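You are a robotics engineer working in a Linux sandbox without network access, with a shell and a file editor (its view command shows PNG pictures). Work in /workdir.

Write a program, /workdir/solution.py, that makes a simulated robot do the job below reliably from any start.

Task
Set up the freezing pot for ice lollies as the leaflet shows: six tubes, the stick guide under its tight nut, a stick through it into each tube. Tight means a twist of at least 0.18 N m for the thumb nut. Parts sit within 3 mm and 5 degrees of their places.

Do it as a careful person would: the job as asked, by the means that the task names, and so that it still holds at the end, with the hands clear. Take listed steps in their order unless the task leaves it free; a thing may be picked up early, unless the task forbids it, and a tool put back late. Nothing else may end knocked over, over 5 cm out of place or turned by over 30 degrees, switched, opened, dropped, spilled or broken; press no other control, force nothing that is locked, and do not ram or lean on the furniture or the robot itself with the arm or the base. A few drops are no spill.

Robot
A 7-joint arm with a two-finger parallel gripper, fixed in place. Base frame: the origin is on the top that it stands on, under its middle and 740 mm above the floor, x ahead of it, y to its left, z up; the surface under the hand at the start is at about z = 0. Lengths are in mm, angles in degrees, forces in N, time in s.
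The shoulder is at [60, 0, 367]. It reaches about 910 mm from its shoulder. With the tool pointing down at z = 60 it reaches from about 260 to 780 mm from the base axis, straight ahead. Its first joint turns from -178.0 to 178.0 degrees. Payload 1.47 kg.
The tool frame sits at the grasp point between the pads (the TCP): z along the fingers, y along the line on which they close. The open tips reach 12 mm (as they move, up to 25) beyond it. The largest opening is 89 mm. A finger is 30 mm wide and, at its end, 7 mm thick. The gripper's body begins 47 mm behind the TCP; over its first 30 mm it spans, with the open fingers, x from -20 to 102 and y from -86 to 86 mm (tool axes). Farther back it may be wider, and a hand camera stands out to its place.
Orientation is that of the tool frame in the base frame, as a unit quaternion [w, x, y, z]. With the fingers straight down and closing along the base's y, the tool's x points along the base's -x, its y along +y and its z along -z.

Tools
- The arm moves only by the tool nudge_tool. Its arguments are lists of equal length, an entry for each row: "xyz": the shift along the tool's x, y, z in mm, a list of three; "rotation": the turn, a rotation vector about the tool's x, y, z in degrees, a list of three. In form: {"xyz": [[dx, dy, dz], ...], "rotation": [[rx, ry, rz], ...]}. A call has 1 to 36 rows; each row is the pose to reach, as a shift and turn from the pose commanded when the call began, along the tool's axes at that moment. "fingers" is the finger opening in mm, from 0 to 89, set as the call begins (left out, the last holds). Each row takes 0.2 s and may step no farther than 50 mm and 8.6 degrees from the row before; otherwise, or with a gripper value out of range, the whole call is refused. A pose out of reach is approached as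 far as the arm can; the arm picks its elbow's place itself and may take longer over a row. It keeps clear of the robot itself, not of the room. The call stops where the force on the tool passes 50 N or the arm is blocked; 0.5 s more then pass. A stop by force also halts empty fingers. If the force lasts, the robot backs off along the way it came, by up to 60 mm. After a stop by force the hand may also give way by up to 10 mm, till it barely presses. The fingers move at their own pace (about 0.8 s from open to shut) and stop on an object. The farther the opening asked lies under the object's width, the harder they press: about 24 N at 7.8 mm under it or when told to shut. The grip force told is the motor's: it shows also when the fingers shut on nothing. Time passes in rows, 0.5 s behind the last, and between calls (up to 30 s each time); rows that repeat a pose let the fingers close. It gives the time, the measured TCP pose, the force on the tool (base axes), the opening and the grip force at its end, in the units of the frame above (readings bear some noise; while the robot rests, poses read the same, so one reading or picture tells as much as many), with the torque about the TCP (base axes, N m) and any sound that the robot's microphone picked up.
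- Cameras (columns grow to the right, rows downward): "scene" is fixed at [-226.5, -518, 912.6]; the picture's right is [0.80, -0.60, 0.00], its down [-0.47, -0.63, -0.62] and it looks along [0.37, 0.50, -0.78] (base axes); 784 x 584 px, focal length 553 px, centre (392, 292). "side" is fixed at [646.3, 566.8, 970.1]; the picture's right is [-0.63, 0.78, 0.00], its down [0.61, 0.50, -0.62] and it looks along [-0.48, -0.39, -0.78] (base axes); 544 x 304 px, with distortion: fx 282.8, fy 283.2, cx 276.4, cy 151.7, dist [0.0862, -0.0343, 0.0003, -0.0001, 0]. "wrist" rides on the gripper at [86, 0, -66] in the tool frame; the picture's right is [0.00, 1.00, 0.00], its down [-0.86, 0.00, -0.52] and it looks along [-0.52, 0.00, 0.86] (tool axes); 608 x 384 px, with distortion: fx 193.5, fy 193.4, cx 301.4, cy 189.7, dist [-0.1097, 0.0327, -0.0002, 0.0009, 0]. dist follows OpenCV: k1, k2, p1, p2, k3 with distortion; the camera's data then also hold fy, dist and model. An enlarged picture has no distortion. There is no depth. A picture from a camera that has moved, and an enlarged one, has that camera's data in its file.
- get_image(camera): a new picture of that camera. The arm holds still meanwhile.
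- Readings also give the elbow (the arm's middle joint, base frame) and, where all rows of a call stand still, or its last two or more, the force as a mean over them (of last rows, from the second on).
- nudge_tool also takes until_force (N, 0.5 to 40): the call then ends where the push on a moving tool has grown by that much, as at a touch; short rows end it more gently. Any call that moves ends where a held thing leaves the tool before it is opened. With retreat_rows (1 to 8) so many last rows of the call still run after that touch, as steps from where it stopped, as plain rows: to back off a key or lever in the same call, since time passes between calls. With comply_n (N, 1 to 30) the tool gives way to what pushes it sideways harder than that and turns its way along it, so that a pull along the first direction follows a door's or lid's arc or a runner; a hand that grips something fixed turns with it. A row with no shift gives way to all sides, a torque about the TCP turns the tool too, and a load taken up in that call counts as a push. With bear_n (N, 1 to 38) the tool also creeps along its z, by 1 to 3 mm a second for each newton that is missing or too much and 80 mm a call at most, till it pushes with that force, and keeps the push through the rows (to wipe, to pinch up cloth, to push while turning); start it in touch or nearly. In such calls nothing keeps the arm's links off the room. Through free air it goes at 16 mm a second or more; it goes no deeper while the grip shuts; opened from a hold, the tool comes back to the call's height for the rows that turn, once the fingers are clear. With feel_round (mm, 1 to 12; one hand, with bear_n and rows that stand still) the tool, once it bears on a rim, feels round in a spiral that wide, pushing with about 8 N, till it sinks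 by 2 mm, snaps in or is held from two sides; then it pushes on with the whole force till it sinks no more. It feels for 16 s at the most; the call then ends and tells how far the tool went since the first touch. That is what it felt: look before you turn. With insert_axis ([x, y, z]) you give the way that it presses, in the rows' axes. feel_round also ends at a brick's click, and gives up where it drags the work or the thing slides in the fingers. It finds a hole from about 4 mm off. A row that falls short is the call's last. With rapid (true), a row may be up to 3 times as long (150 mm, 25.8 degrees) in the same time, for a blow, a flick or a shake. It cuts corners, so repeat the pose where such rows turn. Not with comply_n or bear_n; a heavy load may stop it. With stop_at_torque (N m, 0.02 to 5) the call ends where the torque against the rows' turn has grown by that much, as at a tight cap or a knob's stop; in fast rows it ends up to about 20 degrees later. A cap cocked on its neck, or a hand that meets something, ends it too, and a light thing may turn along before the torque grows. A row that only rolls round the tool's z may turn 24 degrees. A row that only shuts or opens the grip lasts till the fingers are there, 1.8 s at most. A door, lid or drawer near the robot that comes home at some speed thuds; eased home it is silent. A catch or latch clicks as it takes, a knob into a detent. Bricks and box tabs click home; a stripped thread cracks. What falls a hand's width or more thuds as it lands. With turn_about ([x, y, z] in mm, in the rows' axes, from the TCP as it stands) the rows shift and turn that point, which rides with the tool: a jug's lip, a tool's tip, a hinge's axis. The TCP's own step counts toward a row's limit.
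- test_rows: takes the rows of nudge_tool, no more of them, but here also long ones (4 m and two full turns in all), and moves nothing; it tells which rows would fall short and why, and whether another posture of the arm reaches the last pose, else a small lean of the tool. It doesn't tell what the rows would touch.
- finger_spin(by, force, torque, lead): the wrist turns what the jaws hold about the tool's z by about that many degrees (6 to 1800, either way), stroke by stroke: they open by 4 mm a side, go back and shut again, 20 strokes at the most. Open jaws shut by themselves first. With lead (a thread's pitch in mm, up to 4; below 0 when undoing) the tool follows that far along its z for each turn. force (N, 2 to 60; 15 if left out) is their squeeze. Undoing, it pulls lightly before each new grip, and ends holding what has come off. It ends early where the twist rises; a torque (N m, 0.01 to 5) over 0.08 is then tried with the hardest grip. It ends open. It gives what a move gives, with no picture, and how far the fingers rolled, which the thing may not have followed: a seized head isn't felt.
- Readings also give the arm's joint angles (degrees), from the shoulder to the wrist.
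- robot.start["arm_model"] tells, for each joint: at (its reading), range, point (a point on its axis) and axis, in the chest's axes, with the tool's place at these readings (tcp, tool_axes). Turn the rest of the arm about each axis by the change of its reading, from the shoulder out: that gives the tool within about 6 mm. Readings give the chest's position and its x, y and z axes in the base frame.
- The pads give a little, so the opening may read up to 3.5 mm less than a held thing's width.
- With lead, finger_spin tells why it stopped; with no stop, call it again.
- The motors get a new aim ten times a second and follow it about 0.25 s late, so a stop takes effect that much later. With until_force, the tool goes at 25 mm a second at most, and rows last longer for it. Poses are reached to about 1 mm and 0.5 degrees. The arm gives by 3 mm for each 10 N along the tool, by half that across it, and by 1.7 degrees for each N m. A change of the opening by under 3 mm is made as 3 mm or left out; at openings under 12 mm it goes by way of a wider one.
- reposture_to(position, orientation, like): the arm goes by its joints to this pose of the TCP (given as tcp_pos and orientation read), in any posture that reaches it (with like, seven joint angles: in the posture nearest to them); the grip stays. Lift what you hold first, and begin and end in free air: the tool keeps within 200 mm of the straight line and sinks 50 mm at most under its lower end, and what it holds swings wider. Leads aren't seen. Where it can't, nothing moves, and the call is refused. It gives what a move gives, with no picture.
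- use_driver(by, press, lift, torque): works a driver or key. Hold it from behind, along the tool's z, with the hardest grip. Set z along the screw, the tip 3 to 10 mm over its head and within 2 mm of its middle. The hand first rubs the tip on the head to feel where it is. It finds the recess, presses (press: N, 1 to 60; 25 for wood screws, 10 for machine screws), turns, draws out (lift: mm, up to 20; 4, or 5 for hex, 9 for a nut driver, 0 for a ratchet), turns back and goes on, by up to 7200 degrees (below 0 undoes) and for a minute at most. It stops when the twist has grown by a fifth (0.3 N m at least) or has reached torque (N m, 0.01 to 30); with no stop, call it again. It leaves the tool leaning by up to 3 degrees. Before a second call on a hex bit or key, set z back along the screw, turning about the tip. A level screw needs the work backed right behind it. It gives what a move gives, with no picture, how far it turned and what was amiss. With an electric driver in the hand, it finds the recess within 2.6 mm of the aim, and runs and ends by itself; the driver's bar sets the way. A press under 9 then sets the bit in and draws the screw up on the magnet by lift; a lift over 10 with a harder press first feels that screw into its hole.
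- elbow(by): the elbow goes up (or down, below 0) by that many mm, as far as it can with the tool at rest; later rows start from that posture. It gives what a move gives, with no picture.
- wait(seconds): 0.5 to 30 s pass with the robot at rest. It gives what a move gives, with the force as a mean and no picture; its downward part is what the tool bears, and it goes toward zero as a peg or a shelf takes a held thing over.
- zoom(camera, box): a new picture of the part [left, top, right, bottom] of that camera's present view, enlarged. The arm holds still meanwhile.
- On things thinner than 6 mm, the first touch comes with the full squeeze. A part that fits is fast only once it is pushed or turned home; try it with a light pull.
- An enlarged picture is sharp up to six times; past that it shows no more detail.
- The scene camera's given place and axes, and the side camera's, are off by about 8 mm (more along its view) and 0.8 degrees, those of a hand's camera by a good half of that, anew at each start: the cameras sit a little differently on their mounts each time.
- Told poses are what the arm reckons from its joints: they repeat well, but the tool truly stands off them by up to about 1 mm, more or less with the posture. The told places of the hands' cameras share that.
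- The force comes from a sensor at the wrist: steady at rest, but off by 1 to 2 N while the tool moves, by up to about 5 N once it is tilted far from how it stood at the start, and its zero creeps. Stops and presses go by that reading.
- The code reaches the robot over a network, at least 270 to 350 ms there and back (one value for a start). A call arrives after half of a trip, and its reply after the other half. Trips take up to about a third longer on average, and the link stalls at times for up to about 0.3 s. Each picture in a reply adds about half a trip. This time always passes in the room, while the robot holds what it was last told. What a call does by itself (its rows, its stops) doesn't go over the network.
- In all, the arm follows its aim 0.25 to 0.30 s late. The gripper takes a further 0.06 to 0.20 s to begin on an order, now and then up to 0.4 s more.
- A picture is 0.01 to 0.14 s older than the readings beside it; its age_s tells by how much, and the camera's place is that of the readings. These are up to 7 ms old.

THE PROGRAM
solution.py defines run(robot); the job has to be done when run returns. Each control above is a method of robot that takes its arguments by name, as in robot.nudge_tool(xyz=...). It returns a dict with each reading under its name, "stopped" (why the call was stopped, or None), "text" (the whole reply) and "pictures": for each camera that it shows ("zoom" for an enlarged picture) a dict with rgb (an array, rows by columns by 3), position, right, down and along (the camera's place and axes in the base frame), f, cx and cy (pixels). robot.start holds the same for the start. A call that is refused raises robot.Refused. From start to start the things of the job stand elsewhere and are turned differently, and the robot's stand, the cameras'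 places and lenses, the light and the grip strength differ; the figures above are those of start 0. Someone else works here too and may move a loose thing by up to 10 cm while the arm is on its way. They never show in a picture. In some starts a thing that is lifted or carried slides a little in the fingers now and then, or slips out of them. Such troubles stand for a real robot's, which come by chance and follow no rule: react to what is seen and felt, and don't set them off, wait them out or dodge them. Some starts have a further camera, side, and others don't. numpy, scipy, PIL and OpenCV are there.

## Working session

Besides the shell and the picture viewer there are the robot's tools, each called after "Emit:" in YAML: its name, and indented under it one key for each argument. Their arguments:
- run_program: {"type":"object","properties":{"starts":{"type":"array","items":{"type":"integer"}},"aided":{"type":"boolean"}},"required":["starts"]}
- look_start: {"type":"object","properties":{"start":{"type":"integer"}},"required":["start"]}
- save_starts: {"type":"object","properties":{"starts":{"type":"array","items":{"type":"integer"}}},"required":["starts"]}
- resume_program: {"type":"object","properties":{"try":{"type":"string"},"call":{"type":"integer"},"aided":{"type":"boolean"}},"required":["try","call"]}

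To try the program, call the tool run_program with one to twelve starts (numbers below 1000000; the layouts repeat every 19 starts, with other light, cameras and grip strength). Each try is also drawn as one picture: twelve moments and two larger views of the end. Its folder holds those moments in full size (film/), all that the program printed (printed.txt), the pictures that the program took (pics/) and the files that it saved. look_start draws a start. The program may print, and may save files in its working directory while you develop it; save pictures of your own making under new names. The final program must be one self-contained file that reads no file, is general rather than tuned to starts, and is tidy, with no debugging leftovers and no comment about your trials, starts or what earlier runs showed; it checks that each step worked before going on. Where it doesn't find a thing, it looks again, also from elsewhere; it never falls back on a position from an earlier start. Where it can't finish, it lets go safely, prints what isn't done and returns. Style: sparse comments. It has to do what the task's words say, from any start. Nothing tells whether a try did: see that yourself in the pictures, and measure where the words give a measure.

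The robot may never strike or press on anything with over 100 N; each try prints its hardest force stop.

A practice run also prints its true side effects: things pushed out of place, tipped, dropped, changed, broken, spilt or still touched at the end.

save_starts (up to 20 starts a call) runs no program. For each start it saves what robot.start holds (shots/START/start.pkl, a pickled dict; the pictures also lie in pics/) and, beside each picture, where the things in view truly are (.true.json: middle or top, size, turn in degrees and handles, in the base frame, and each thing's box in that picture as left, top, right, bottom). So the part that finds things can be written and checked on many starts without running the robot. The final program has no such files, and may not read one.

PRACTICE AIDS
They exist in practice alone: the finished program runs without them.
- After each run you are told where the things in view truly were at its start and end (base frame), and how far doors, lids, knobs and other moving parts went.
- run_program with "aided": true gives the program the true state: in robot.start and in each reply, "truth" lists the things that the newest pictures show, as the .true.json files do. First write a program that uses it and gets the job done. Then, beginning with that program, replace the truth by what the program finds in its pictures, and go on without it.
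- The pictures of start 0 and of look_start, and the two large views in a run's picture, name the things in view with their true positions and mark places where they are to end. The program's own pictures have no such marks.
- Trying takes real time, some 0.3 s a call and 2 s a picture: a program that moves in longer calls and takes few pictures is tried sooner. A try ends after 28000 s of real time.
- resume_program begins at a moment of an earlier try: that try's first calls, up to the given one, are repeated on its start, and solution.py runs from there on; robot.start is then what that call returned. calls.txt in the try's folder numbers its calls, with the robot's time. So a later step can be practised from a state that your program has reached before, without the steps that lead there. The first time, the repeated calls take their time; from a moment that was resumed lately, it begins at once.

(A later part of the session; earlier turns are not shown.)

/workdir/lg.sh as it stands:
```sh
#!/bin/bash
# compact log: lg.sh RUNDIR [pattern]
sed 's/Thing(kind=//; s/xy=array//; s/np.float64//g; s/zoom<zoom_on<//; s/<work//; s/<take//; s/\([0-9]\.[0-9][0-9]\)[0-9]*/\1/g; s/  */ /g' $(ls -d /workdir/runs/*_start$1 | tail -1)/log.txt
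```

```bash
cd /workdir && ./lg.sh 168 | grep -E "^(insert|searched|pot |PRINT|propped|ends)" | sed -E 's/, z=0.0.*doubtful=False//' | cut -c1-140 | sed -n '1,34p'; ./lg.sh 148 | grep -B2 -A5 "^insert guide" | cut -c1-170; for f in runs/031*/log.txt; do grep -B3 "^searched 5.0" $f | cut -c1-170; done; cat /tmp/t17.out
```

```text
pot 'pot', ([482.02, -73.25]), yaw=(-22.31)) 1.0 set() {0, 1, 2, 3, 4, 5}
pot 'pot', ([482.02, -73.35]), yaw=(-22.32)) 1.0 set() {0, 1, 2, 3, 4, 5}
insert tube 3 [430.21 -52.08] -0.3 True
pot 'pot', ([482.11, -73.3 ]), yaw=(-22.24)) 0.97 {3} {0, 1, 2, 4, 5}
pot 'pot', ([482.05, -73.4 ]), yaw=(-22.26)) 0.97 {3} {0, 1, 2, 4, 5}
insert tube 4 [ 437.77 -107.67] 0.2 True
pot 'pot', ([482.21, -73.56]), yaw=(-22.18)) 0.97 {3, 4} {0, 1, 2, 5}
pot 'pot', ([482.08, -72.96]), yaw=(-22.22)) 0.99 {3, 4} {0, 1, 2, 5}
insert tube 2 [474.5 -17.48] 0.0 True
pot 'pot', ([481.67, -73.2 ]), yaw=(-22.24)) 0.95 {2, 3, 4} {0, 1, 5}
pot 'pot', ([481.32, -73.06]), yaw=(-22.20)) 0.94 {2, 3, 4} {0, 1, 5}
insert tube 5 [ 488.92 -128.54] -0.3 True
pot 'pot', ([481.78, -73.33]), yaw=(-22.27)) 0.85 {2, 3, 4, 5} {0, 1}
pot 'pot', ([481.54, -73.69]), yaw=(-22.37)) 0.82 {2, 3, 5} {0, 1}
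insert tube 1 [525.89 -39.5 ] -0.1 True
pot 'pot', ([482.2 , -73.12]), yaw=(-22.04)) 0.75 {1, 2, 3, 4, 5} {0}
pot 'pot', ([482.01, -73.31]), yaw=(-22.16)) 0.78 {1, 2, 3, 4, 5} {0}
insert tube 0 [533.87 -94.44] -0.2 True
pot 'pot', ([481.64, -73.41]), yaw=(-21.96)) 0.75 {1, 2, 3, 4, 5} set()
PRINT Trouble: a tube is not in its hole
pot 'pot', ([481.96, -73.32]), yaw=(-22.01)) 0.75 {1, 2, 3, 4, 5} set()
pot 'pot', ([482.18, -73.67]), yaw=(-22.15)) 0.75 {1, 2, 3, 4, 5} set()
propped 0.35 [ 112.78 -286.66 27.85 11. 31. ] 4
PRINT Trouble: no tube was found that the hand can get at
pot 'pot', ([481.88, -73.58]), yaw=(-22.06)) 0.75 {1, 2, 3, 4, 5} set()
pot 'pot', ([482.11, -73.35]), yaw=(-21.98)) 0.75 {1, 2, 3, 4, 5} set()
propped 0.33 [ 116.28 -287.66 33.35 8. 34. ] 4
PRINT Trouble: no tube was found that the hand can get at
pot 'pot', ([482.01, -73.38]), yaw=(-22.09)) 0.74 {1, 2, 3, 4, 5} set()
pot 'pot', ([482.29, -73.43]), yaw=(-22.04)) 0.74 {1, 2, 3, 4, 5} set()
propped 0.29 [ 107.78 -292.66 37.35 4. 41. ] 4
PRINT Trouble: no tube was found that the hand can get at
pot 'pot', ([482.06, -73.57]), yaw=(-22.08)) 0.74 {1, 2, 3, 4, 5} set()
pot 'pot', ([482. , -73.47]), yaw=(-22.07)) 0.71 {0, 1, 2, 3, 4, 5} set()
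#181 368s move<insert<fit_guide [268.8,186.6,152.3,33.9,-0.0,0.0] F[-0.4,0.2,-0.8] T0.0 w76.4 [43,-15,-1,167,-1,28,8] 
#182 375s feel<insert<fit_guide [269.4,186.2,113.6,33.9,-0.0,0.0] F[-0.1,-0.6,-0.8] T0.01 w76.4 [43,-5,-1,167,0,18,8] stopped in row 28: the force on the tool changed by 
insert guide None [269.3 186.45] 8.0 True
#183 376s grip<let_go<insert<fit_guide [269.4,186.2,113.6,33.9,-0.0,0.0] F[-0.5,0.1,-0.5] T0.01 w88.8 [43,-5,-1,167,0,18,8] 
#184 378s move<let_go<insert<fit_guide [269.6,186.5,214.2,33.9,0.1,-0.0] F[-0.2,-0.3,-0.4] T0.01 w88.8 [42,-28,0,164,0,44,8] 
#185 380s swing<travel<look_at_pot<fit_guide [222.0,155.9,219.6,34.0,0.1,-0.0] F[-0.3,0.0,-0.6] T0.02 w88.8 [44,-45,0,172,0,53,10] 
#186 pic42 look_at_pot<fit_guide []
covered 'pot', ([270. , 186.3]), yaw=(-26.20), z=0.0, slope=0.0, doubtful=False) 0.8 0.0 1.0 [0. 0. 0. 0. 0. 0.]
#384 878s feel<insert<fit_stick<work [269.8,133.1,185.3,21.1,-0.1,-0.1] F[-1.1,1.8,1.4] T-0.02 w5.9 [31,-31,2,171,1,40,11] stopped in row 19: the force on the tool change
insert stick 1 [270.54 132.35] 53.1 True
#385 891s search<insert<fit_stick<work [270.3,133.8,137.2,21.2,-0.1,0.1] F[-2.8,5.3,2.9] T-0.01 w5.9 [31,-18,2,173,2,25,10]  
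searched 5.0
164
4 pot -> [211. 189.] r242 !! the hand cannot bring a tube to its place
11 pot -> [317. -18.] r257 !! there is no clear way
14 pot -> [201. 150.] r206 !! the hand cannot bring a tube to its place
2 nut -> [ 112. -104.] r116 !! no nut was found that the hand can get at
17 nut -> [125.  -6.] r65 !! no nut was found that the hand can get at
5 pot -> [241. -16.] r182 !! the hand cannot bring a guide to its place
11 pot -> [318.  -6.] r258 !! there is no clear way
15 pot -> [173. 177.] r210 !! the hand cannot bring a tube to its place
8 nut -> [ 97. 193.] r196 !! no nut was found that the hand can get at
17 nut -> [106. -90.] r101 !! no nut was found that the hand can get at
7 tube -> [141. 214.] r229 !! no tube was found that the hand can get at
```

```bash
cd /workdir && wc -l src/*.py && cat build.sh && cat src/a_geo.py src/b_view.py
```

```text
   88 src/a_geo.py
  210 src/b_view.py
  234 src/c_fit.py
  258 src/d_arm.py
   93 src/d_plan.py
  273 src/e_job.py
  416 src/f_steps.py
   41 src/z_debug.py
 1613 total
#!/bin/bash
cd /workdir; if [ "$1" = final ]; then cat src/[a-y]_*.py | grep -v '^ *log(' > solution.py; else cat src/*.py > solution.py; fi; python -m pyflakes solution.py 2>/dev/null; python -m py_compile solution.py; wc -l solution.py
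"""Sets up the freezing pot: six tubes, the stick guide, its nut and six sticks.

Lengths are in mm and angles in degrees. A pose is [x, y, z, yaw, tilt, roll]; at zero the tool
points down with its camera toward +x, and a positive tilt raises the camera.
"""
from collections import Counter
from contextlib import suppress
from dataclasses import dataclass
from functools import cached_property
from itertools import cycle, product

import cv2
import numpy as np
from scipy import ndimage
from scipy.optimize import least_squares
from scipy.spatial.transform import Rotation

AXIS = np.array([60., 0.])
SHOULDER_Z, UPPER_ARM, FOREARM, WRIST_OFFSET, HAND_LENGTH = 367, 297.7, 351.2, 76, 247
FOLD, TIGHT_FOLD = 180.3, 186  # past the first, the arm makes up by swinging its elbow aside
MAST, MAST_ROOM = np.array([-122., 170.]), 103  # how near the elbow may come to the robot's mast
FLIP = np.diag([1., -1., -1.])
UP = np.array([0., 0., 1.])

RING, POT_RADIUS, HOLE_RADIUS, POT_TOP, STUD_TOP = 56, 90, 14.7, 58, 112
HEIGHT = dict(tube=76, guide=12, nut=14, stick=120)
SEAT = dict(tube=8, guide=85.5, nut=105, stick=12)
PITCH, NUT_GRIP_Z = 1.25, 127
TIGHT, TIGHT_ENOUGH = .27, .22  # N m
SLOTS = list(product((-22, 22), (-45, 0, 45)))
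CARRY_Z, SURVEY_Z = 150, 350
# Radius, tilt and azimuth of the wide views; the first two show how far the table reaches.
OVERVIEW = (350, 12, 24), (350, 12, -24), (350, 12, -72), (470, 42, -72), (470, 42, -24), (470, 42, 24), (470, 42, 72), (350, 12, 72)
WORKSPACE = (420, 0), (560, 860)
TABLE_DEPTH = 900
LEAFLET_LEAN = np.tan(np.radians(30))


class Trouble(Exception):
    """A step did not go as planned."""


class NoGrasp(Trouble):
    """Seen from close by, a part cannot be taken as planned."""


def unit(angle):
    a = np.radians(angle)
    return np.stack([np.cos(a), np.sin(a)], -1)


def normalised(v):
    return v / np.linalg.norm(v, axis=-1, keepdims=True).clip(1e-6)


def wrap(angle, period=360):
    return (angle + period / 2) % period - period / 2


def bearing(v):
    return np.degrees(np.arctan2(v[1], v[0]))


def polar(p):
    d = np.asarray(p)[:2] - AXIS
    return bearing(d), np.hypot(*d)


def ramp(x, low, high):
    return np.clip((x - low) / (high - low), 0, 1)


def pose(xy, z, yaw, tilt=0):
    return np.array([xy[0], xy[1], z, yaw, tilt, 0], float)


def moved(q, shift):
    return np.r_[q[:3] + shift, q[3:]]


def frame(q):
    return Rotation.from_euler('ZYX', [q[3], -q[4], q[5]], degrees=True).as_matrix() @ FLIP


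def local(points, xy, yaw):
    """Table coordinates along and across a thing that stands at xy, turned by yaw."""
    d = np.asarray(points)[..., :2] - xy
    return d @ unit(yaw), d @ unit(yaw + 90)


class Camera:
    """What has been learnt about the wrist camera: mounting error, table colour, fingers in view."""

    def __init__(self):
        self.mount = np.zeros(6)
        self.table = np.zeros(3, np.float32)
        self.fingers = None


class View:
    def __init__(self, picture, camera, wide=False):
        self.camera, self.wide = camera, wide
        self.rgb = picture['rgb'].astype(np.float32)
        u, _, vt = np.linalg.svd(np.array([picture['right'], picture['down'], picture['along']]).T)
        self.told = np.array(picture['position'], float), u @ vt
        self.focal = np.array([picture['f'], picture.get('fy', picture['f'])])
        self.centre = np.array([picture['cx'], picture['cy']]) - .5
        self.dist = picture.get('dist')
        log = np.log(cv2.GaussianBlur(self.rgb, (0, 0), .7) + 8)
        self.colour = np.stack([log[..., 0] - log[..., 1], log[..., 1] - log[..., 2], log[..., 1]], -1)

    def place(self):
        position, axes = self.told
        mount = self.camera.mount
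        return position + axes @ mount[:3], axes @ Rotation.from_rotvec(mount[3:], degrees=True).as_matrix()

    def project(self, points):
        position, axes = self.place()
        d = (np.asarray(points, float) - position) @ axes
        u = d[..., :2] / np.maximum(d[..., 2:], 1e-3)
        if self.dist is not None:
            k1, k2, p1, p2, k3 = self.dist
            x, y = u[..., 0], u[..., 1]
            r2 = np.minimum(x * x + y * y, 4.5)
            gain = 1 + r2 * (k1 + r2 * (k2 + r2 * k3))
            u = np.stack([x * gain + 2 * p1 * x * y + p2 * (r2 + 2 * x * x),
                          y * gain + 2 * p2 * x * y + p1 * (r2 + 2 * y * y)], -1)
        return u * self.focal + self.centre

    def sample(self, image, points):
        u = np.clip(self.project(points), -10, 5000).astype(np.float32)
        return cv2.remap(image, u[..., 0], u[..., 1], cv2.INTER_LINEAR, borderValue=(np.nan,) * 4)

    def unhidden(self, image):
        image = image.astype(np.float32)
        if self.wide and self.camera.fingers is not None:
            image[self.camera.fingers] = np.nan
        return image

    @cached_property
    def edges(self):
        """For each pixel, the cosine and sine of twice its edge's direction, times how clear the edge is."""
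        blur = self.focal[0] / 400
        down, right = np.gradient(cv2.GaussianBlur(self.colour, (0, 0), blur) * [4, 3, 1] * max(blur, 1), axis=(0, 1))
        energy = (down ** 2 + right ** 2).sum(-1, keepdims=True) + .016 ** 2
        return self.unhidden(np.dstack([(down ** 2 - right ** 2).sum(-1), -2 * (down * right).sum(-1)]) / energy)

    @cached_property
    def coloured(self):
        return np.max([self.feature(name) for name in ('wood', 'red', 'brass')], 0)

    def feature(self, name):
        """How much each pixel has the named look, from 0 to 1, judged against the table's colour."""
        red, yellow, light = np.moveaxis(self.colour - self.camera.table, -1, 0)
        looks = dict(
            table=lambda: ramp(abs(red), .09, .05) * ramp(yellow, -.11, -.06) * ramp(yellow, .25, .15) * ramp(light, -1.1, -.8),
            grey=lambda: ramp(yellow, -.06, -.12) * ramp(red, -.3, -.2) * ramp(light, -1.2, -.8),
            red=lambda: ramp(red, .25, .5) * ramp(yellow, .7, .5) * ramp(light, -2.6, -2.2),
            wood=lambda: ramp(red, .07, .12) * ramp(red, .45, .3) * ramp(yellow, -.02, .06) * ramp(yellow, .8, .55) * ramp(light, -1.3, -1),
            cane=lambda: ramp(yellow, -.08, 0) * ramp(red, .5, .35) * ramp(light, -1.4, -1),
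            bamboo=lambda: ramp(ridges(yellow + 2 * red, int(self.focal[0] / 16)), .08, .2) * ramp(light, -1.4, -1.1),
            brass=lambda: np.maximum(ramp(yellow, .3, .7), ramp(light, .05, .12) * ramp(red, .03, .06)) * ramp(red, .6, .45),
            blue=lambda: ramp(yellow, -.3, -.5) * ramp(red, -.1, -.3),
            dark=lambda: ramp(light + red, -.45, -1.2))
        return self.unhidden(looks[name]())


def ridges(image, width):
    return cv2.morphologyEx(image, cv2.MORPH_TOPHAT, np.ones((width, width), np.uint8))


def grid(centre, half, step):
    a, b = (c + np.arange(-h, h + step / 2, step) for c, h in zip(centre, np.broadcast_to(half, 2)))
    return np.stack(np.meshgrid(a, b, indexing='ij'), -1)


def at_height(xy, z):
    return np.concatenate([xy, np.broadcast_to(np.asarray(z, float)[..., None], xy.shape[:-1] + (1,))], -1)


def hidden(boxes, eye, cells, z):
    """Which cells of the level plane z lie behind solids, as seen from the eye."""
    mask, around = np.zeros(cells.shape[:2], np.uint8), unit(np.arange(16) * 22.5 + 11.25)
    step = cells[1, 0, 0] - cells[0, 0, 0]
    for x, y, yaw, half_x, half_y, radius, top in boxes:
        if top > z:
            foot = [x, y] + (around * radius + np.sign(around) * [half_x, half_y]) @ unit([yaw, yaw + 90])
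            cast = eye[:2] + (foot - eye[:2]) * (eye[2] - z) / max(eye[2] - top, 20)
            corners = (np.vstack([foot, cast]) - cells[0, 0])[:, ::-1] / step
            cv2.fillConvexPoly(mask, cv2.convexHull(corners.round().astype(np.int32)), 1)
    return mask > 0


def overhead(views, name, cells, z, boxes=()):
    """The mean of a feature over the views, in the level plane z, and where that plane was seen."""
    maps = np.array([np.where(hidden(boxes, view.place()[0], cells, z), np.nan,
                              view.sample(view.feature(name), at_height(cells, z))) for view in views])
    count = np.isfinite(maps).sum(0)
    mean = np.nansum(maps, 0) / np.maximum(count, min(len(views), 1.6))
    return mean.astype(np.float32), (count > 0).astype(np.float32)


def table_outline(views, least):
    cells = grid((420, 0), (900, 1000), 8)
    labels = ndimage.label(ndimage.binary_opening(overhead(views, 'table', cells, 0)[0] > least, iterations=3))[0]
    return cv2.convexHull(cells[labels == np.bincount(labels[labels > 0]).argmax()].astype(np.float32))[:, 0]


def band(inner, outer):
    return lambda x, y: (np.hypot(x, y) >= inner) & (np.hypot(x, y) <= outer)


def spots(centres, radius):
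    return lambda x, y: np.min([np.hypot(x - a, y - b) for a, b in centres], 0) <= radius


def slab(half_x, half_y, y0=0):
    return lambda x, y: (abs(x) <= half_x) & (abs(y - y0) <= half_y)


def border(half_x, half_y, width):
    return lambda x, y: slab(half_x + width, half_y + width)(x, y) & ~slab(half_x, half_y)(x, y)


def on_board(name, along, z, radius):
    return name, z, spots([(a, z * LEAFLET_LEAN - 98) for a in along], radius)


SIXFOLD = unit(np.arange(6) * 60)
BETWEEN = unit(np.arange(6) * 60 + 30)

POT_FACE = [('grey', 58, band(76, 86)), ('-grey', 58, band(95, 104))]
GUIDE_FACE = [('red', 12, spots(np.r_[30 * SIXFOLD, 42 * SIXFOLD], 5)), ('-red', 12, spots(48 * BETWEEN, 10))]

# For each kind: its radius, the turn after which it looks the same, the search step, the least score, and
# the regions that mark it as (feature, height, shape). A leading minus asks for the feature's absence.
TEMPLATES = {
    'pot': (105, 60, 4, .25, POT_FACE + [('grey', 58, spots(62 * BETWEEN, 8)), ('dark', 58, spots(RING * SIXFOLD, 11))]),
    'filled pot': (105, 60, 4, .25, POT_FACE + [('dark', 84, spots(RING * SIXFOLD, 9))]),
    'covered pot': (105, 60, 4, .25, POT_FACE + [(name, z + SEAT['guide'], shape) for name, z, shape in GUIDE_FACE]),
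    'leaflet': (220, 360, 10, .001, [
        on_board('red', [51], 190, 24), on_board('red', [-27], 79, 24), on_board('red', [126], 58, 24),
        on_board('-red', [-150, -40, 140], 225, 24), on_board('-red', [-90, 50], 68, 20), on_board('blue', [8], 38, 22),
        ('table', 0, slab(205, 10, -120))]),
    'tube block': (120, 180, 6, .5, [('wood', 32, border(76, 47, 7)), ('wood', 32, slab(80, 6)), ('-wood', 32, border(90, 61, 10))]),
    'stick block': (95, 180, 6, .45, [('wood', 38, slab(38, 63)), ('-wood', 38, border(45, 70, 10))]),
    'guide': (70, 60, 4, .3, GUIDE_FACE + [('red', 12, band(13, 19))]),
    'nut': (30, 0, 3, .3, [('brass', 14, band(6, 14)), ('-brass', 14, band(21, 29)), ('-wood', 14, band(24, 30))]),
    'tube': (22, 0, 3, .55, [('dark', 76, band(0, 8)), ('-dark', 76, band(14, 20))]),
    'fallen tube': (60, 180, 4, .4, [('-table', 20, slab(33, 5)), ('grey', 22, slab(33, 4)),
                                     ('table', 8, slab(40, 4, 24)), ('table', 8, slab(40, 4, -24))]),
    'fallen stick': (75, 180, 2, .48, [('bamboo', 4, slab(55, 1.5)), ('-bamboo', 4, border(64, 8, 5)), ('table', 2, border(64, 8, 5))]),
}


def match(kind, views, centre, half, step=None, boxes=()):
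    """Where in an area the kind's template fits: (score, place, turn), the best first."""
    radius, period, usual_step, least, regions = TEMPLATES[kind]
    step = step or usual_step
    pad = int(radius / step) + 1
    cells = grid(centre, np.asarray(half) + pad * step, step)
    offsets = grid((0, 0), pad * step, step)
    planes = {(name.lstrip('-'), z) for name, z, _ in regions}
    maps = {(name, z): overhead(views, name, cells, z, boxes) for name, z in planes}
    best, turn = np.zeros((2,) + cells.shape[:2])
    count = max(1, int(np.radians(period) * radius / (2.5 * step)))
    for yaw in np.arange(count) * period / count:
        score = 1
        for name, z, shape in regions:
            value, seen = maps[name.lstrip('-'), z]
            kernel = shape(*local(offsets, 0, yaw)).astype(np.float32)
            kernel /= kernel.sum()
            value = seen - value if name[0] == '-' else value
            score = score * cv2.filter2D(value, -1, kernel).clip(0) / cv2.filter2D(seen, -1, kernel).clip(.6)
        turn[score > best] = yaw
        best = np.maximum(best, score)
    cells, best, turn = (a[pad:-pad, pad:-pad] for a in (cells, best, turn))
    found = []
    while best.max() > least:
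        i = np.unravel_index(best.argmax(), best.shape)
        found.append((best[i], cells[i], turn[i]))
        best[np.linalg.norm(cells - cells[i], axis=-1) < radius] = 0
    return found


def learn_colours(camera, views):
    cells = grid((400, 0), (220, 450), 10)
    colours = np.vstack([view.sample(view.colour, at_height(cells, 0)).reshape(-1, 3) for view in views])
    colours = colours[np.isfinite(colours).all(1)]
    colours = colours[colours[:, 2] > np.percentile(colours[:, 2], 80) - .5]
    table = np.median(colours, 0)
    for _ in range(4):
        table = np.median(colours[np.abs(colours - table)[:, :2].max(1) < .05], 0)
    camera.table = table
    fingers = np.percentile([view.colour[..., 2] for view in views], 80, axis=0) < table[2] - .9
    fingers[:int(views[0].centre[1])] = False
    fingers[int(views[0].centre[1] + .75 * views[0].focal[1]):] = True
    camera.fingers = ndimage.binary_dilation(fingers, iterations=5)
```

```bash
cd /workdir && cat src/c_fit.py
```

```text
# An outline is a list of (points, normals, channel): the channel rises along the normals.
REDNESS, YELLOWNESS, BRIGHTNESS, ANY_CHANGE = range(4)


def circle(centre, radius, count=24):
    normals = at_height(unit((np.arange(count) + .5) * 360 / count), 0)
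    return centre + radius * normals, normals


def opening(centre, radius):
    return (*circle(np.asarray(centre, float), radius, 36), BRIGHTNESS)


def silhouette(points, normals, height, eye, channel):
    """Edge of an upright prism against its background: the foot on the near side, else the top."""
    near = ((eye - points) * normals).sum(1) > 0
    return points + np.outer(~near, height * UP), -normals, channel


def tube_outline(eye):
    return [opening(76 * UP, 12)]


def hole_outline(eye):
    return [opening(POT_TOP * UP, HOLE_RADIUS)]


def nut_outline(eye):
    points, normals = circle(0, 16.1, 60)
    near = ((eye - points) * normals).sum(1) > np.linalg.norm(eye) / 4
    return [(np.vstack([points + 14 * UP, points[near]]), np.vstack([normals, normals[near]]), ANY_CHANGE)]


def guide_outline(eye):
    points, normals = [], []
    for along in at_height(SIXFOLD, 0):
        rim, outward = circle(RING * along, 9.5)
        keep = outward @ along > -.5
        points.append(rim[keep])
        normals.append(outward[keep])
        for side in np.cross(along, UP), np.cross(UP, along):
            points.append(np.outer(np.arange(28, 44, 4), along) + 6.5 * side)
            normals.append(np.tile(side, (4, 1)))
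    return [silhouette(np.vstack(points), np.vstack(normals), 12, eye, REDNESS)]


def block_outline(eye):
    points, normals = [], []
    for normal, depth, length in zip(at_height(unit(np.arange(4) * 90), 0), (40, 65) * 2, (65, 40) * 2):
        spread = np.arange(6 - length, length - 5, 4)
        points.append(depth * normal + np.outer(spread, np.cross(UP, normal)))
        normals.append(np.tile(normal, (len(spread), 1)))
    return [silhouette(np.vstack(points), np.vstack(normals), 38, eye, REDNESS)]


def pot_outline(eye, empty=range(6), filled=()):
    points, normals = circle(POT_TOP * UP, POT_RADIUS, 120)
    side_seen = ((eye - points) * normals).sum(1) > 0
    return ([(points, np.where(side_seen[:, None], -normals, normals), YELLOWNESS)]
            + [opening([*RING * SIXFOLD[k], POT_TOP], HOLE_RADIUS) for k in empty]
            + [opening([*RING * SIXFOLD[k], SEAT['tube'] + HEIGHT['tube']], 12) for k in filled])


# For each kind: its outline, radius and height.
CLOSE_LOOKS = {'tube': (tube_outline, 14, 76), 'nut': (nut_outline, 17, 14), 'guide': (guide_outline, 66, 12),
               'stick block': (block_outline, 77, 38), 'fallen tube': (None, 42, 26), 'fallen stick': (None, 62, 6)}


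def share(view, name, points):
    """The mean of a feature at these points, with those out of view left out."""
    values = view.sample(view.feature(name), points[None])
    return float(np.nansum(values) / max(np.isfinite(values).sum(), 1))


def standing(xy, yaw, z=0):
    return np.r_[xy, z], Rotation.from_euler('z', yaw, degrees=True).as_matrix()


def find_edges(view, outline, origin, axes, reach):
    """Looks across a placed outline for its edges; gives them in the picture with a weight each."""
    eye = view.place()[0]
    across = np.arange(-reach, reach + .05, .1)
    own, found, normals, weights = [], [], [], []
    for points, outward, channel in outline((eye - origin) @ axes):
        own.append(points)
        points, outward = origin + points @ axes.T, outward @ axes.T
        profiles = view.sample(view.rgb if channel == BRIGHTNESS else view.colour,
                               points[:, None] + across[:, None] * outward[:, None])
        pixel = np.linalg.norm(points - eye, axis=1) / view.focal[0]
        slopes = ndimage.gaussian_filter1d(np.nan_to_num(profiles), max(1, 8 * pixel.mean()), 1, 1, mode='nearest')
        slopes = np.linalg.norm(slopes, axis=-1) if channel == ANY_CHANGE else slopes[..., int(channel == YELLOWNESS)]
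        best = slopes.argmax(1)
        strength = slopes.max(1) * 10 * pixel / (1.5 if channel == BRIGHTNESS else .008)
        edge = points + across[best, None] * outward
        seen = view.project(edge)
        tangent = view.project(edge + np.cross(outward, axes[:, 2])) - seen
        normal = tangent[:, ::-1] * [1, -1] / np.linalg.norm(tangent, axis=1, keepdims=True).clip(1e-6)
        sharp = (strength > 1) & (best > 0) & (best < len(across) - 1)
        found.append(seen)
        normals.append(normal * pixel[:, None])
        weights.append(np.where(np.isfinite(profiles).all((1, 2)), sharp, np.nan))
    return [np.concatenate(part) for part in (own, found, normals, weights)]


def fit(views, outline, placing, start, stiffness, reaches=(4, 2, 1)):
    """Fits an outline's parameters to edges; also gives the share of the outline that was met."""
    x = start = np.array(start, float)
    for reach in reaches:
        edges = [find_edges(view, outline, *placing(x), reach) for view in views]

        def misfit(x):
            origin, axes = placing(x)
            return np.concatenate([((view.project(origin + own @ axes.T) - seen) * normals).sum(1)[weights > 0]
                                   for view, (own, seen, normals, weights) in zip(views, edges)])

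        x = x + least_squares(lambda d: np.r_[misfit(x + d), (x + d - start) * stiffness], np.zeros(len(x)),
                              loss='cauchy', f_scale=reach / 4, max_nfev=30).x
    weights = np.concatenate([e[3] for e in edges])
    return x, (abs(misfit(x)) < .6).sum() / max(np.isfinite(weights).sum(), .6 * len(weights))


def fit_standing(view, outline, xy, yaw, z=0, reaches=(4, 2, 1)):
    x, met = fit([view], outline, lambda x: standing(x[:2], x[2], z), [*xy, yaw], [0, 0, .02], reaches)
    return x[:2], x[2], met


def fit_lying(view, kind, xy, yaw):
    """Measures a lying part by the strip of its own colour; also gives the share of its length seen."""
    name, z, length = ('grey', 24, 72) if kind == 'fallen tube' else ('bamboo', 4, 118)
    cells = grid(xy, length, .8)
    coloured = cells[overhead([view], name, cells, z)[0] > .5]
    for _ in range(3):
        along, across = local(coloured, xy, yaw)
        strip = (abs(along) < length / 2 + 14) & (abs(across) < z / 3 + 5)
        if strip.sum() < 100:
            return xy, yaw, 0
        slope, aside = np.polyfit(along[strip], across[strip], 1)
        ends = np.percentile(along[strip], [1, 99])
        xy = xy + ends.mean() * unit(yaw) + (aside + slope * ends.mean()) * unit(yaw + 90)
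        yaw += np.degrees(np.arctan(slope))
    return xy, yaw, 1 - abs(np.ptp(ends) / length - 1)


def rising(heading, slope):
    return at_height(unit(heading) * np.cos(np.radians(slope))[..., None], np.sin(np.radians(slope)))


def outline_score(views, tubes):
    """How well the outlines of tubes, given as rows of x, y, z, heading and slope, follow edges in the views."""
    along = np.r_[[38] * 5, 23, 8, -8, -23]
    along, around = np.r_[along, -along], unit(np.r_[0:181:45, [180] * 4, 180:361:45, [0] * 4])
    middles, axes = tubes[:, None, :3], rising(tubes[:, None, 3], tubes[:, None, 4])
    marks = []
    for view in views:
        sight = middles - view.place()[0]
        side = normalised(np.cross(axes, sight))
        bulge = np.cross(axes, side) * np.sign((axes * sight).sum(-1, keepdims=True))
        points = middles + along[:, None] * axes + 13 * (around[:, :1] * side + around[:, 1:] * bulge)
        pixels = view.project(points)
        x, y = np.moveaxis(normalised(np.roll(pixels, 1, 1) - np.roll(pixels, -1, 1)), -1, 0)
        agreement = (view.sample(view.edges, points) * np.dstack([x * x - y * y, 2 * x * y])).sum(-1)
        marks.append(np.c_[agreement, 1 - view.sample(view.coloured, middles + np.c_[-24:25:16] * axes)])
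    marks = np.nansum(marks, 0) / (np.isfinite(marks).sum(0) + .5)
    sides, ends, steel = (np.s_[4:10], [13, 14, 15, 16, 17, 0]), (np.s_[1:4], np.s_[10:13]), [np.s_[18:]]
    return np.prod([marks[:, part].mean(1).clip(.05) ** weight
                    for parts, weight in ((sides, .35), (ends, .1), (steel, .2)) for part in parts], 0)


def resting_poses(boxes):
    """The ways in which a tube may lie beside, against or on top of these solids, in batches."""
    cells = grid(*WORKSPACE, 4)
    tops = ((beside(cells, boxes) == 0) * boxes[:, 6]).max(-1)
    props = ndimage.maximum_filter(tops, 5)
    feet = np.argwhere((ndimage.maximum_filter(tops, 31) > 0) & (tops < 70))
    for heading, slope in product(range(0, 360, 10), range(0, 61, 12)):
        axis, cosine = rising(heading, slope), np.cos(np.radians(slope))
        z = tops[tuple(feet.T)] + 13 * cosine
        gaps = []
        for along in 20, 38, 56, 74:
            under = tuple((feet + along * axis[:2] / 4).round().astype(int).clip(0, np.array(tops.shape) - 1).T)
            gaps.append(z + along * axis[2] - [tops[under], props[under]])
        clear, propped = np.min(gaps, 0)
        rests = (clear > 7) & (propped < 13 / cosine + 3) & ((z < 14) | (slope < 20))
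        middles = at_height(cells[tuple(feet[rests].T)], z[rests]) + 38 * axis
        if rests.any():
            yield np.c_[middles, np.tile([heading, slope], (len(middles), 1))]


def fit_propped(views, tube):
    """Improves the pose of a tube by its outline; gives the score and the pose."""
    changes = np.array(list(product((-1, 0, 1), repeat=5))) * [1, 1, 1, 2, 2]
    for step in 3, 2, 1, 1, .5:
        nearby = tube + step * changes[tube[2] + step * changes[:, 2] > 12]
        scores = outline_score(views, nearby)
        tube = nearby[scores.argmax()]
    return scores.max(), tube


def propped_tubes(views, boxes):
    """The likeliest poses of tubes near or on the solids, judged by edges, since steel mirrors what is round it."""
    tubes = list(resting_poses(boxes))
    scores, tubes = np.concatenate([outline_score(views, batch) for batch in tubes]), np.vstack(tubes)
    found = []
    for _ in range(12):
        found.append(fit_propped(views, tubes[scores.argmax()]))
        scores[np.linalg.norm(tubes[:, :2] - tubes[scores.argmax(), :2], axis=1) < 25] = 0
    return [tube for score, tube in sorted(found, key=lambda hit: -hit[0]) if score > .4][:8]


def fit_mount(camera, views, sightings):
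    """Finds the camera's mounting error and the pot's place from views of it; tells whether they agree."""
    def holes(xy, yaw):
        return at_height(xy + RING * unit(yaw + np.arange(6) * 60), POT_TOP)

    def placing(x):
        camera.mount = x[3:]
        return standing(x[:2], x[2])

    def misfit(x):
        placing(x)
        return np.concatenate([(view.project(holes(x[:2], x[2])) - pixels).ravel() * 250 / view.focal[0]
                               for view, pixels in zip(views, seen)] + [x * stiffness])

    xy, yaw = sightings[0]
    seen = [view.project(holes(at, yaw + wrap(turn - yaw, 60))) for view, (at, turn) in zip(views, sightings)]
    stiffness = np.array([0, 0, 0, .1, .1, .1, 1, 1, 1])
    x = least_squares(misfit, np.r_[xy, yaw, camera.mount]).x
    x = fit(views, pot_outline, placing, x, stiffness / 2, (4, 4))[0]
    placing(x)
    places, _, met = zip(*(fit_standing(view, pot_outline, x[:2], x[2]) for view in views))
    log('mount', camera.mount, np.round(met, 2), np.ptp(places, axis=0))
    return x[:2], x[2], bool(min(met) > .7 and np.ptp(places, axis=0).max() < 2.5)
```

```bash
cd /workdir && cat src/d_arm.py src/d_plan.py
```

```text
@dataclass(eq=False)
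class Thing:
    kind: str
    xy: np.ndarray
    yaw: float = 0.
    z: float = 0.  # of a propped tube: the height of its middle and how steeply it rises
    slope: float = 0.
    doubtful: bool = False

    def point(self, x, y):
        return self.xy + x * unit(self.yaw) + y * unit(self.yaw + 90)


@dataclass
class Hold:
    """A part in the fingers: its foot in the tool frame, the tilt that sets it level, its turn and width."""
    kind: str
    foot: np.ndarray
    tilt: float
    turn: float = 0.
    width: float = 0.

    def tool_pose(self, xy, z, yaw):
        q = pose(xy, z, yaw, self.tilt)
        return moved(q, -frame(q) @ self.foot)


# Solids are upright rounded boxes: x, y, half length, half width, corner radius, top.
SOLIDS = {
    'tube': [(0, 0, 0, 0, 14, 76)],
    'fallen tube': [(0, 0, 38, 14, 0, 28)],
    'propped tube': [(0, 0, 38, 14, 0, 86)],
    'nut': [(0, 0, 0, 0, 17, 14)],
    'guide': [(0, 0, 0, 0, 66, 12)],
    'stick': [(0, 0, 0, 0, 4, 128)],
    'fallen stick': [(0, 0, 60, 3, 0, 6)],
    'tube block': [(0, 0, 85, 56, 0, 32)],
    'stick block': [(0, 0, 40, 65, 0, 38)],
    'pot': [(0, 0, 0, 0, POT_RADIUS, POT_TOP), (0, 0, 0, 0, 15, 86), (0, 0, 0, 0, 11, 98), (0, 0, 0, 0, 4, STUD_TOP)],
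    'leaflet': [(0, (z * LEAFLET_LEAN - z / 7) / 2, 210, 97 - (z * LEAFLET_LEAN + z / 7) / 2, 8, z + 18) for z in range(0, 260, 18)],
    'wall': [(0, 135, 2000, 100, 0, 2000)],
    'stand': [(-25, 45, 165, 182, 0, 100), (60, 0, 0, 0, 55, 250)]}

STAND = Thing('stand', np.zeros(2))

WRIST_HOUSING = (0, -58, 0, 48), (0, -72, -60, 38), (0, -55, -120, 40)

LOADS = {
    'tube': [(0, 0, z, 15) for z in (14, 30, 46, 62)],
    'fallen tube': [(x, 0, 14, 14) for x in (-26, 0, 26)],
    'nut': [(*10 * d, 8, 8) for d in SIXFOLD],
    'guide': [(*r * d, 8, 8) for d in SIXFOLD for r in (20, 40, 60)],
    'stick': [(0, 0, z, 5) for z in range(5, 120, 10)],
    'fallen stick': [(x, 0, 3, 4) for x in range(-55, 60, 10)]}


def wall_behind(leaflet, table):
    """The wall along the table's edge to which the leaflet turns its back."""
    yaws = leaflet.yaw + np.arange(-30, 31)
    yaw = yaws[np.argmin(np.ptp(table @ unit(yaws).T, axis=0) * np.ptp(table @ unit(yaws + 90).T, axis=0))]
    depths = table @ unit(yaw + 90)
    return Thing('wall', min(depths.max(), depths.min() + TABLE_DEPTH) * unit(yaw + 90), yaw)


def solids(thing, shapes=None):
    return [(*thing.point(x, y), thing.yaw, *rest) for x, y, *rest in shapes or SOLIDS[thing.kind]]


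def beside(points, boxes):
    """How far each point lies outside each solid, seen from above."""
    d = points[..., None, :2] - boxes[:, :2]
    along, across = (abs((d * unit(boxes[:, 2] + turn)).sum(-1)) - boxes[:, 3 + i] for i, turn in enumerate((0, 90)))
    return (np.hypot(along.clip(0), across.clip(0)) - boxes[:, 5]).clip(0)


def clearance(spheres, boxes):
    return (np.hypot(beside(spheres, boxes), (spheres[:, None, 2] - boxes[:, 6]).clip(0)) - spheres[:, None, 3]).min()


def fingertips(width):
    """How far the fingertips stand beyond the TCP at this opening."""
    return np.sqrt(55 ** 2 - (width / 2 - 9) ** 2) - 29.1


def hand_spheres(width):
    """The fingers and the rest of the hand as spheres (x, y, z, radius) in the tool frame."""
    tip, half = fingertips(width), width / 2
    knuckle = 44 + .38 * width
    finger = [(x, half + 3.5, tip - back, 4) for x in (-12.5, 0, 12.5) for back in (4, 14, 25, 37)]
    finger += [(x, half + 8, tip - back, 7) for x in (-3, 3) for back in (14, 26, 38)]
    finger += [(0, half + 9 + f * (knuckle - half - 9), tip - 45 - 30 * f, 12 + 5 * f) for f in (0, .33, .66, 1)]
    body = [(0, y, z, r) for y in (-30, 0, 30) for z, r in ((-72, 27), (-100, 34), (-135, 42))]
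    body += [(-42, 0, z, 22) for z in (-96, -114)] + [(62, 0, -110, 17), (95, 0, -85, 27), (0, 0, -180, 45), (0, 0, -235, 55)]
    return np.array(finger + [(x, -y, z, r) for x, y, z, r in finger], float), np.array(body, float)


def chain(joints):
    """The tool's place and axes, the elbow, the wrist and the forearm's axes for these joint angles."""
    offsets = [(0, 0, 0), (0, 0, 0), (0, 0, 293), (52.5, 0, 0), (-77.5, 0, 342.5), (0, 0, 0), (-76, 0, 97)]
    turns = Rotation.from_rotvec(np.eye(3)[[2, 1, 2, 1, 2, 1, 2]] * np.array(joints)[:, None], degrees=True).as_matrix()
    points, axes = [np.r_[AXIS, SHOULDER_Z]], [np.eye(3)]
    for offset, turn in zip(offsets, turns):
        points.append(points[-1] + axes[-1] @ offset)
        axes.append(axes[-1] @ turn)
    return points[-1] + 150 * axes[-1][:, 2], axes[-1] * [-1, -1, 1], points[4], points[5], axes[5]


def mast_gap(joints):
    """How far the elbow, with its housing to one side, keeps from the robot's mast."""
    ends = Rotation.from_euler('ZYZ', joints[:3], degrees=True).apply([(52.5, 0, 293), (52.5, -92, 293)])
    return np.linalg.norm(AXIS + ends[:, :2] - MAST, axis=1).min() - MAST_ROOM


def solve(q, swivel, fold):
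    """Joint angles for a pose, with the elbow swung aside by swivel and folded no further than fold, or None."""
    axes = frame(q)
    z = axes[:, 2]
    flange = q[:3] - HAND_LENGTH * z - np.r_[AXIS, SHOULDER_Z]
    outward = np.r_[unit(bearing(flange)), 0]
    link = np.cross(z, np.cross(UP, outward))
    for _ in range(8):
        link /= np.linalg.norm(link)
        wrist = flange - WRIST_OFFSET * link
        span = np.linalg.norm(wrist)
        if not 90 < span < 660:
            return None
        reach = min(span, 648)
        lift = np.arccos((UPPER_ARM ** 2 + reach ** 2 - FOREARM ** 2) / (2 * UPPER_ARM * reach))
        bend = np.arccos((UPPER_ARM ** 2 + FOREARM ** 2 - reach ** 2) / (2 * UPPER_ARM * FOREARM))
        shoulder = np.degrees(np.arctan2(np.hypot(*wrist[:2]), wrist[2]) - lift) - 10.16
        elbow = 202.91 - np.degrees(bend)
        swung = Rotation.from_rotvec(swivel * wrist / span, degrees=True)
        upper, forearm = (swung * Rotation.from_euler(
            'ZY', [(bearing(wrist), shoulder), (bearing(wrist), shoulder + elbow)], degrees=True)).as_matrix()
        aside = forearm[:, 2] - (forearm[:, 2] @ z) * z
        if np.linalg.norm(aside) > .02:
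            link = aside * np.sign(aside @ link)
    link /= np.linalg.norm(link)
    last = np.array([-link, np.cross(link, z), z]).T
    between, lean = forearm.T @ last, np.sign(shoulder)
    joints = np.array([bearing(lean * upper[:, 2]), lean * np.degrees(np.arccos(min(upper[2, 2], 1))),
                       bearing(lean * upper[2] * [-1, 1, 0]), elbow, bearing([between[1, 1], -between[0, 1]]),
                       bearing([between[2, 2], -between[2, 0]]), bearing(last.T @ -axes[:, 0])])
    within = span < 644 and abs(shoulder) < 112 and elbow < fold and abs(joints[4]) < 130
    if within and -90 < joints[5] < 170 and abs(joints[6]) < 160 and np.linalg.norm(chain(joints)[0] - q[:3]) < 4:
        return joints
    return None


def posture(q, fold=FOLD):
    """Joint angles for a pose, with the elbow upright unless the mast is in its way, or None."""
    for swivel in 0, 12, -12, 24, -24, 36, -36:
        joints = solve(q, swivel, fold)
        if joints is None or mast_gap(joints) > 8:
            return joints
    return None


def room(joints, width, boxes, hold=None):
    """The least gaps to the solids: of the fingers with what they hold, and of the rest of the arm."""
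    tcp, axes, elbow, wrist, forearm = chain(joints)
    fingers, body = hand_spheres(width)
    if hold:
        load = np.array(LOADS[hold.kind], float)
        load[:, :3] = hold.foot + load[:, :3] @ frame(pose((0, 0), 0, -hold.turn, hold.tilt))
        fingers = np.vstack([fingers, load])
    for spheres in fingers, body:
        spheres[:, :3] = tcp + spheres[:, :3] @ axes.T
    body = np.vstack([body, [(*wrist + f * (elbow - wrist), 55) for f in np.linspace(0, 1, 7)],
                      [(*wrist + forearm @ centre, radius) for *centre, radius in WRIST_HOUSING]])
    return clearance(fingers, boxes), min(clearance(body, boxes), (body[:, 2] - body[:, 3]).min(), 4 * mast_gap(joints))


class Arm:
    """Moves the tool; aim is the pose last commanded, at the one last measured."""

    def __init__(self, robot):
        self.robot = robot
        self.read(robot.start)
        self.aim = self.at

    def read(self, reply):
        self.reply = reply
        self.joints, self.width = np.array(reply['joint angles']), reply['opening']
        self.at = self.pose_of(reply['tcp_pos'], Rotation.from_quat(np.roll(reply['orientation'], -1)).as_matrix())
        return reply['stopped']

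    @staticmethod
    def pose_of(position, axes):
        return np.r_[position, Rotation.from_matrix(axes @ FLIP).as_euler('ZYX', degrees=True) * [1, -1, 1]]

    def rows(self, poses, **options):
        """Goes through the poses; tells why it stopped, if it did."""
        for i in range(0, len(poses), 36):
            part, axes = poses[i:i + 36], frame(self.aim)
            stopped = self.read(self.robot.nudge_tool(
                xyz=[((q[:3] - self.aim[:3]) @ axes).tolist() for q in part],
                rotation=[Rotation.from_matrix(axes.T @ frame(q)).as_rotvec(degrees=True).tolist() for q in part],
                **options))
            short = any(key.startswith('out of reach') for key in self.reply)
            self.aim = self.at if stopped or short else part[-1]
            if stopped:
                return stopped
        return None

    def line(self, q, step):
        change = np.r_[q[:3] - self.aim[:3], wrap(q[3:] - self.aim[3:])]
        count = int(max(np.linalg.norm(change[:3]) / step, np.linalg.norm(change[3:]) / 7)) + 1
        return [self.aim + change * (i + 1) / count for i in range(count)]

    def move(self, q, step=40, **options):
        """A straight move that has to arrive."""
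        stopped = self.rows(self.line(q, step), **options)
        if stopped or np.linalg.norm(self.at[:3] - q[:3]) > 5:
            raise Trouble(f'a move did not arrive ({stopped or "out of reach"})')

    def corrected(self, q):
        """The pose to command so as to be measured at q, given the present tracking error."""
        return q + np.r_[self.aim[:3] - self.at[:3], wrap(self.aim[3:] - self.at[3:])].clip(-2, 2)

    def feel(self, q, force=4, step=4):
        """A straight move that ends at a touch; tells whether it did."""
        stopped = self.rows(self.line(q, step), until_force=force)
        if stopped and 'as much as was asked' not in stopped:
            raise Trouble(stopped)
        return bool(stopped)

    def search(self):
        """Feels round for the hole that what is held has just missed, and pushes it in."""
        self.rows([self.aim] * 2, bear_n=5, feel_round=3, insert_axis=(-UP @ frame(self.aim)).tolist())
        self.aim = self.at

    def grip(self, width):
        return self.rows([self.aim], fingers=width)

    def swing(self, joints):
        """Goes to a posture along the straight way between the joint angles."""
        start = self.joints
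        legs = int(np.abs((joints - start) / [45, 50, 90, 70, 120, 70, 400]).max()) + 1
        for leg in range(legs):
            way = [start + (joints - start) * (leg + f) / legs for f in (.25, .5, .75, 1)]
            position, axes = chain(way[-1])[:2]
            try:
                stopped = self.read(self.robot.reposture_to(
                    position=position.tolist(), orientation=np.roll(Rotation.from_matrix(axes).as_quat(), 1).tolist(),
                    like=way[-1].tolist()))
            except self.robot.Refused:
                log('REFUSED', way[-1])
                for between in way:
                    self.move(self.pose_of(*chain(between)[:2]))
                    if np.abs(self.joints - between)[:4].max() > 25:
                        raise Trouble('the arm has left its way')
                continue
            self.aim = self.at if stopped else self.pose_of(position, axes)
            if stopped:
                raise Trouble(stopped)


# For each grip: the opening to come with, the width held, how deep the pads reach below the point taken.
GRIPS = {'tube': (44, 25.7, 20), 'fallen tube': (48, 25.7, 10.5), 'nut': (50, 32.3, 12), 'guide': (89, 76.8, 10.3),
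         'eye': (36, 18.7, 10), 'stick': (20, 5.9, 26), 'fallen stick': (28, 5.9, 2.2),
         'tube ends': (89, 76, 10)}
TILTS = (0, 10, -10, 20, -20, 30, -30, 45)
# The hand's turn and tilt on a lying part, and its tilt when that part is upright.
RAISINGS = (180, 50, -40), (0, -25, 65), (180, 60, -30), (180, 65, -25)
HOVER = 100


@dataclass
class Grasp:
    pose: np.ndarray
    hold: Hold
    grip: str


def grasp_at(thing, grip, point, yaw, tilt, foot_z=0):
    """The grasp that has this point of a thing in the middle of the pads' part that meets it."""
    _, width, depth = GRIPS[grip]
    sine, cosine = abs(np.sin(np.radians(tilt))), np.cos(np.radians(tilt))
    span = min(32, depth / max(sine, 1e-6))
    inside = [(span / 2 - 16) * np.sign(tilt), 0, fingertips(width) - (depth - span * sine / 2) / cosine]
    q = pose(point, point[2], yaw, tilt)
    q = moved(q, -frame(q) @ inside)
    foot = np.r_[thing.xy, foot_z]
    return Grasp(q, Hold(thing.kind, (foot - q[:3]) @ frame(q), tilt, thing.yaw - yaw, width), grip)


def skewed_grasp(thing, along, skew, turn, tilt):
    """A grasp of a lying part, which swings into line with the pads as they close."""
    point, heading = thing.point(along, 0), thing.yaw + skew
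    aligned = Thing(thing.kind, point - along * unit(heading), heading)
    return grasp_at(aligned, thing.kind, np.r_[point, GRIPS[thing.kind][1] / 2], heading + turn, tilt)


def propped_grasps(tube, tilt):
    """Grasps across a tube that lies against or on something, and end to end if it lies level."""
    rise, run = np.sin(np.radians(tube.slope)), np.cos(np.radians(tube.slope))
    lowest = tube.z - 38 * abs(rise) - 13 * run
    ways = [('fallen tube', np.r_[tube.point(along * run, 0), tube.z + along * rise], 0) for along in range(-24, 25, 8)]
    if abs(tube.slope) < 9:
        ways += [('tube ends', np.r_[tube.point(0, aside), tube.z], 90) for aside in (0, 6, -6)]
    for (grip, point, across), turn in product(ways, (0, 180)):
        yield grasp_at(Thing('fallen tube', tube.xy, tube.yaw), grip, point, tube.yaw + across + turn, tilt, lowest)


def grasps(thing):
    """Groups of grasps, the plainest first: the hand leans out toward far things and back toward near ones."""
    outward = polar(thing.xy)[1] > 330
    for tilt in sorted(TILTS, key=lambda tilt: (abs(tilt), (tilt > 0) != outward)):
        if thing.kind == 'guide':
            yaws = thing.yaw + np.arange(6) * 60
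            if tilt == 0:
                yield [grasp_at(thing, 'guide', np.r_[thing.xy, 12], yaw, 0) for yaw in yaws]
            yield [grasp_at(thing, 'eye', np.r_[thing.xy + RING * unit(yaw), 12], yaw + turn, tilt)
                   for yaw in yaws for turn in (0, 180)]
        elif thing.kind == 'propped tube':
            yield list(propped_grasps(thing, tilt))
        elif thing.kind.startswith('fallen'):
            for alongs, skews in ((0,), (0,)), ((0, -18, 18), (0, -10, 10, -20, 20)):
                yield [skewed_grasp(thing, *choice, tilt) for choice in product(alongs, skews, (0, 180))]
        else:
            foot_z = 8 if thing.kind == 'stick' else 0
            point = np.r_[thing.xy, foot_z + HEIGHT[thing.kind]]
            yield [grasp_at(thing, thing.kind, point, yaw, tilt, foot_z) for yaw in range(0, 360, 10)]


def raising_grasps(thing):
    """Grasps near the forward end of a lying tube, or either end of a stick, from which tilting the hand stands it up."""
    kind, width = thing.kind.split()[1], GRIPS[thing.kind][1]
    for (turn, tilt, upright), end in product(RAISINGS, (0, 180) if kind == 'stick' else (0,)):
        point, foot = (np.r_[thing.xy + along * unit(thing.yaw + end), width / 2] for along in (HEIGHT[kind] / 2 - 17, -HEIGHT[kind] / 2))
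        q = grasp_at(thing, thing.kind, point, thing.yaw + end + turn, tilt).pose
        yield [Grasp(q, Hold(kind, (foot - q[:3]) @ frame(q), upright, 0, width), thing.kind)]


def merit(q, width, boxes, rise=HOVER, fold=FOLD):
    """How well the hand can go straight down to a pose: None if it cannot, else more is better."""
    joints, above = posture(q, fold), posture(moved(q, rise * UP), fold)
    if joints is None or above is None or np.abs(joints - above).max() > 70:
        return None
    fingers, body = room(joints, width, boxes)
    if fingers < 2 or body < 5:
        return None
    return min(fingers, 12) + min(body, 36) / 3 - (abs(joints[4]) + abs(joints[6])) / 60 - ramp(above[3], 170, 179)


def ranked(options, rate):
    rated = [(rate(option), option) for option in options]
    return [option for score, option in sorted(rated, key=lambda r: -(r[0] or 0)) if score is not None]
```

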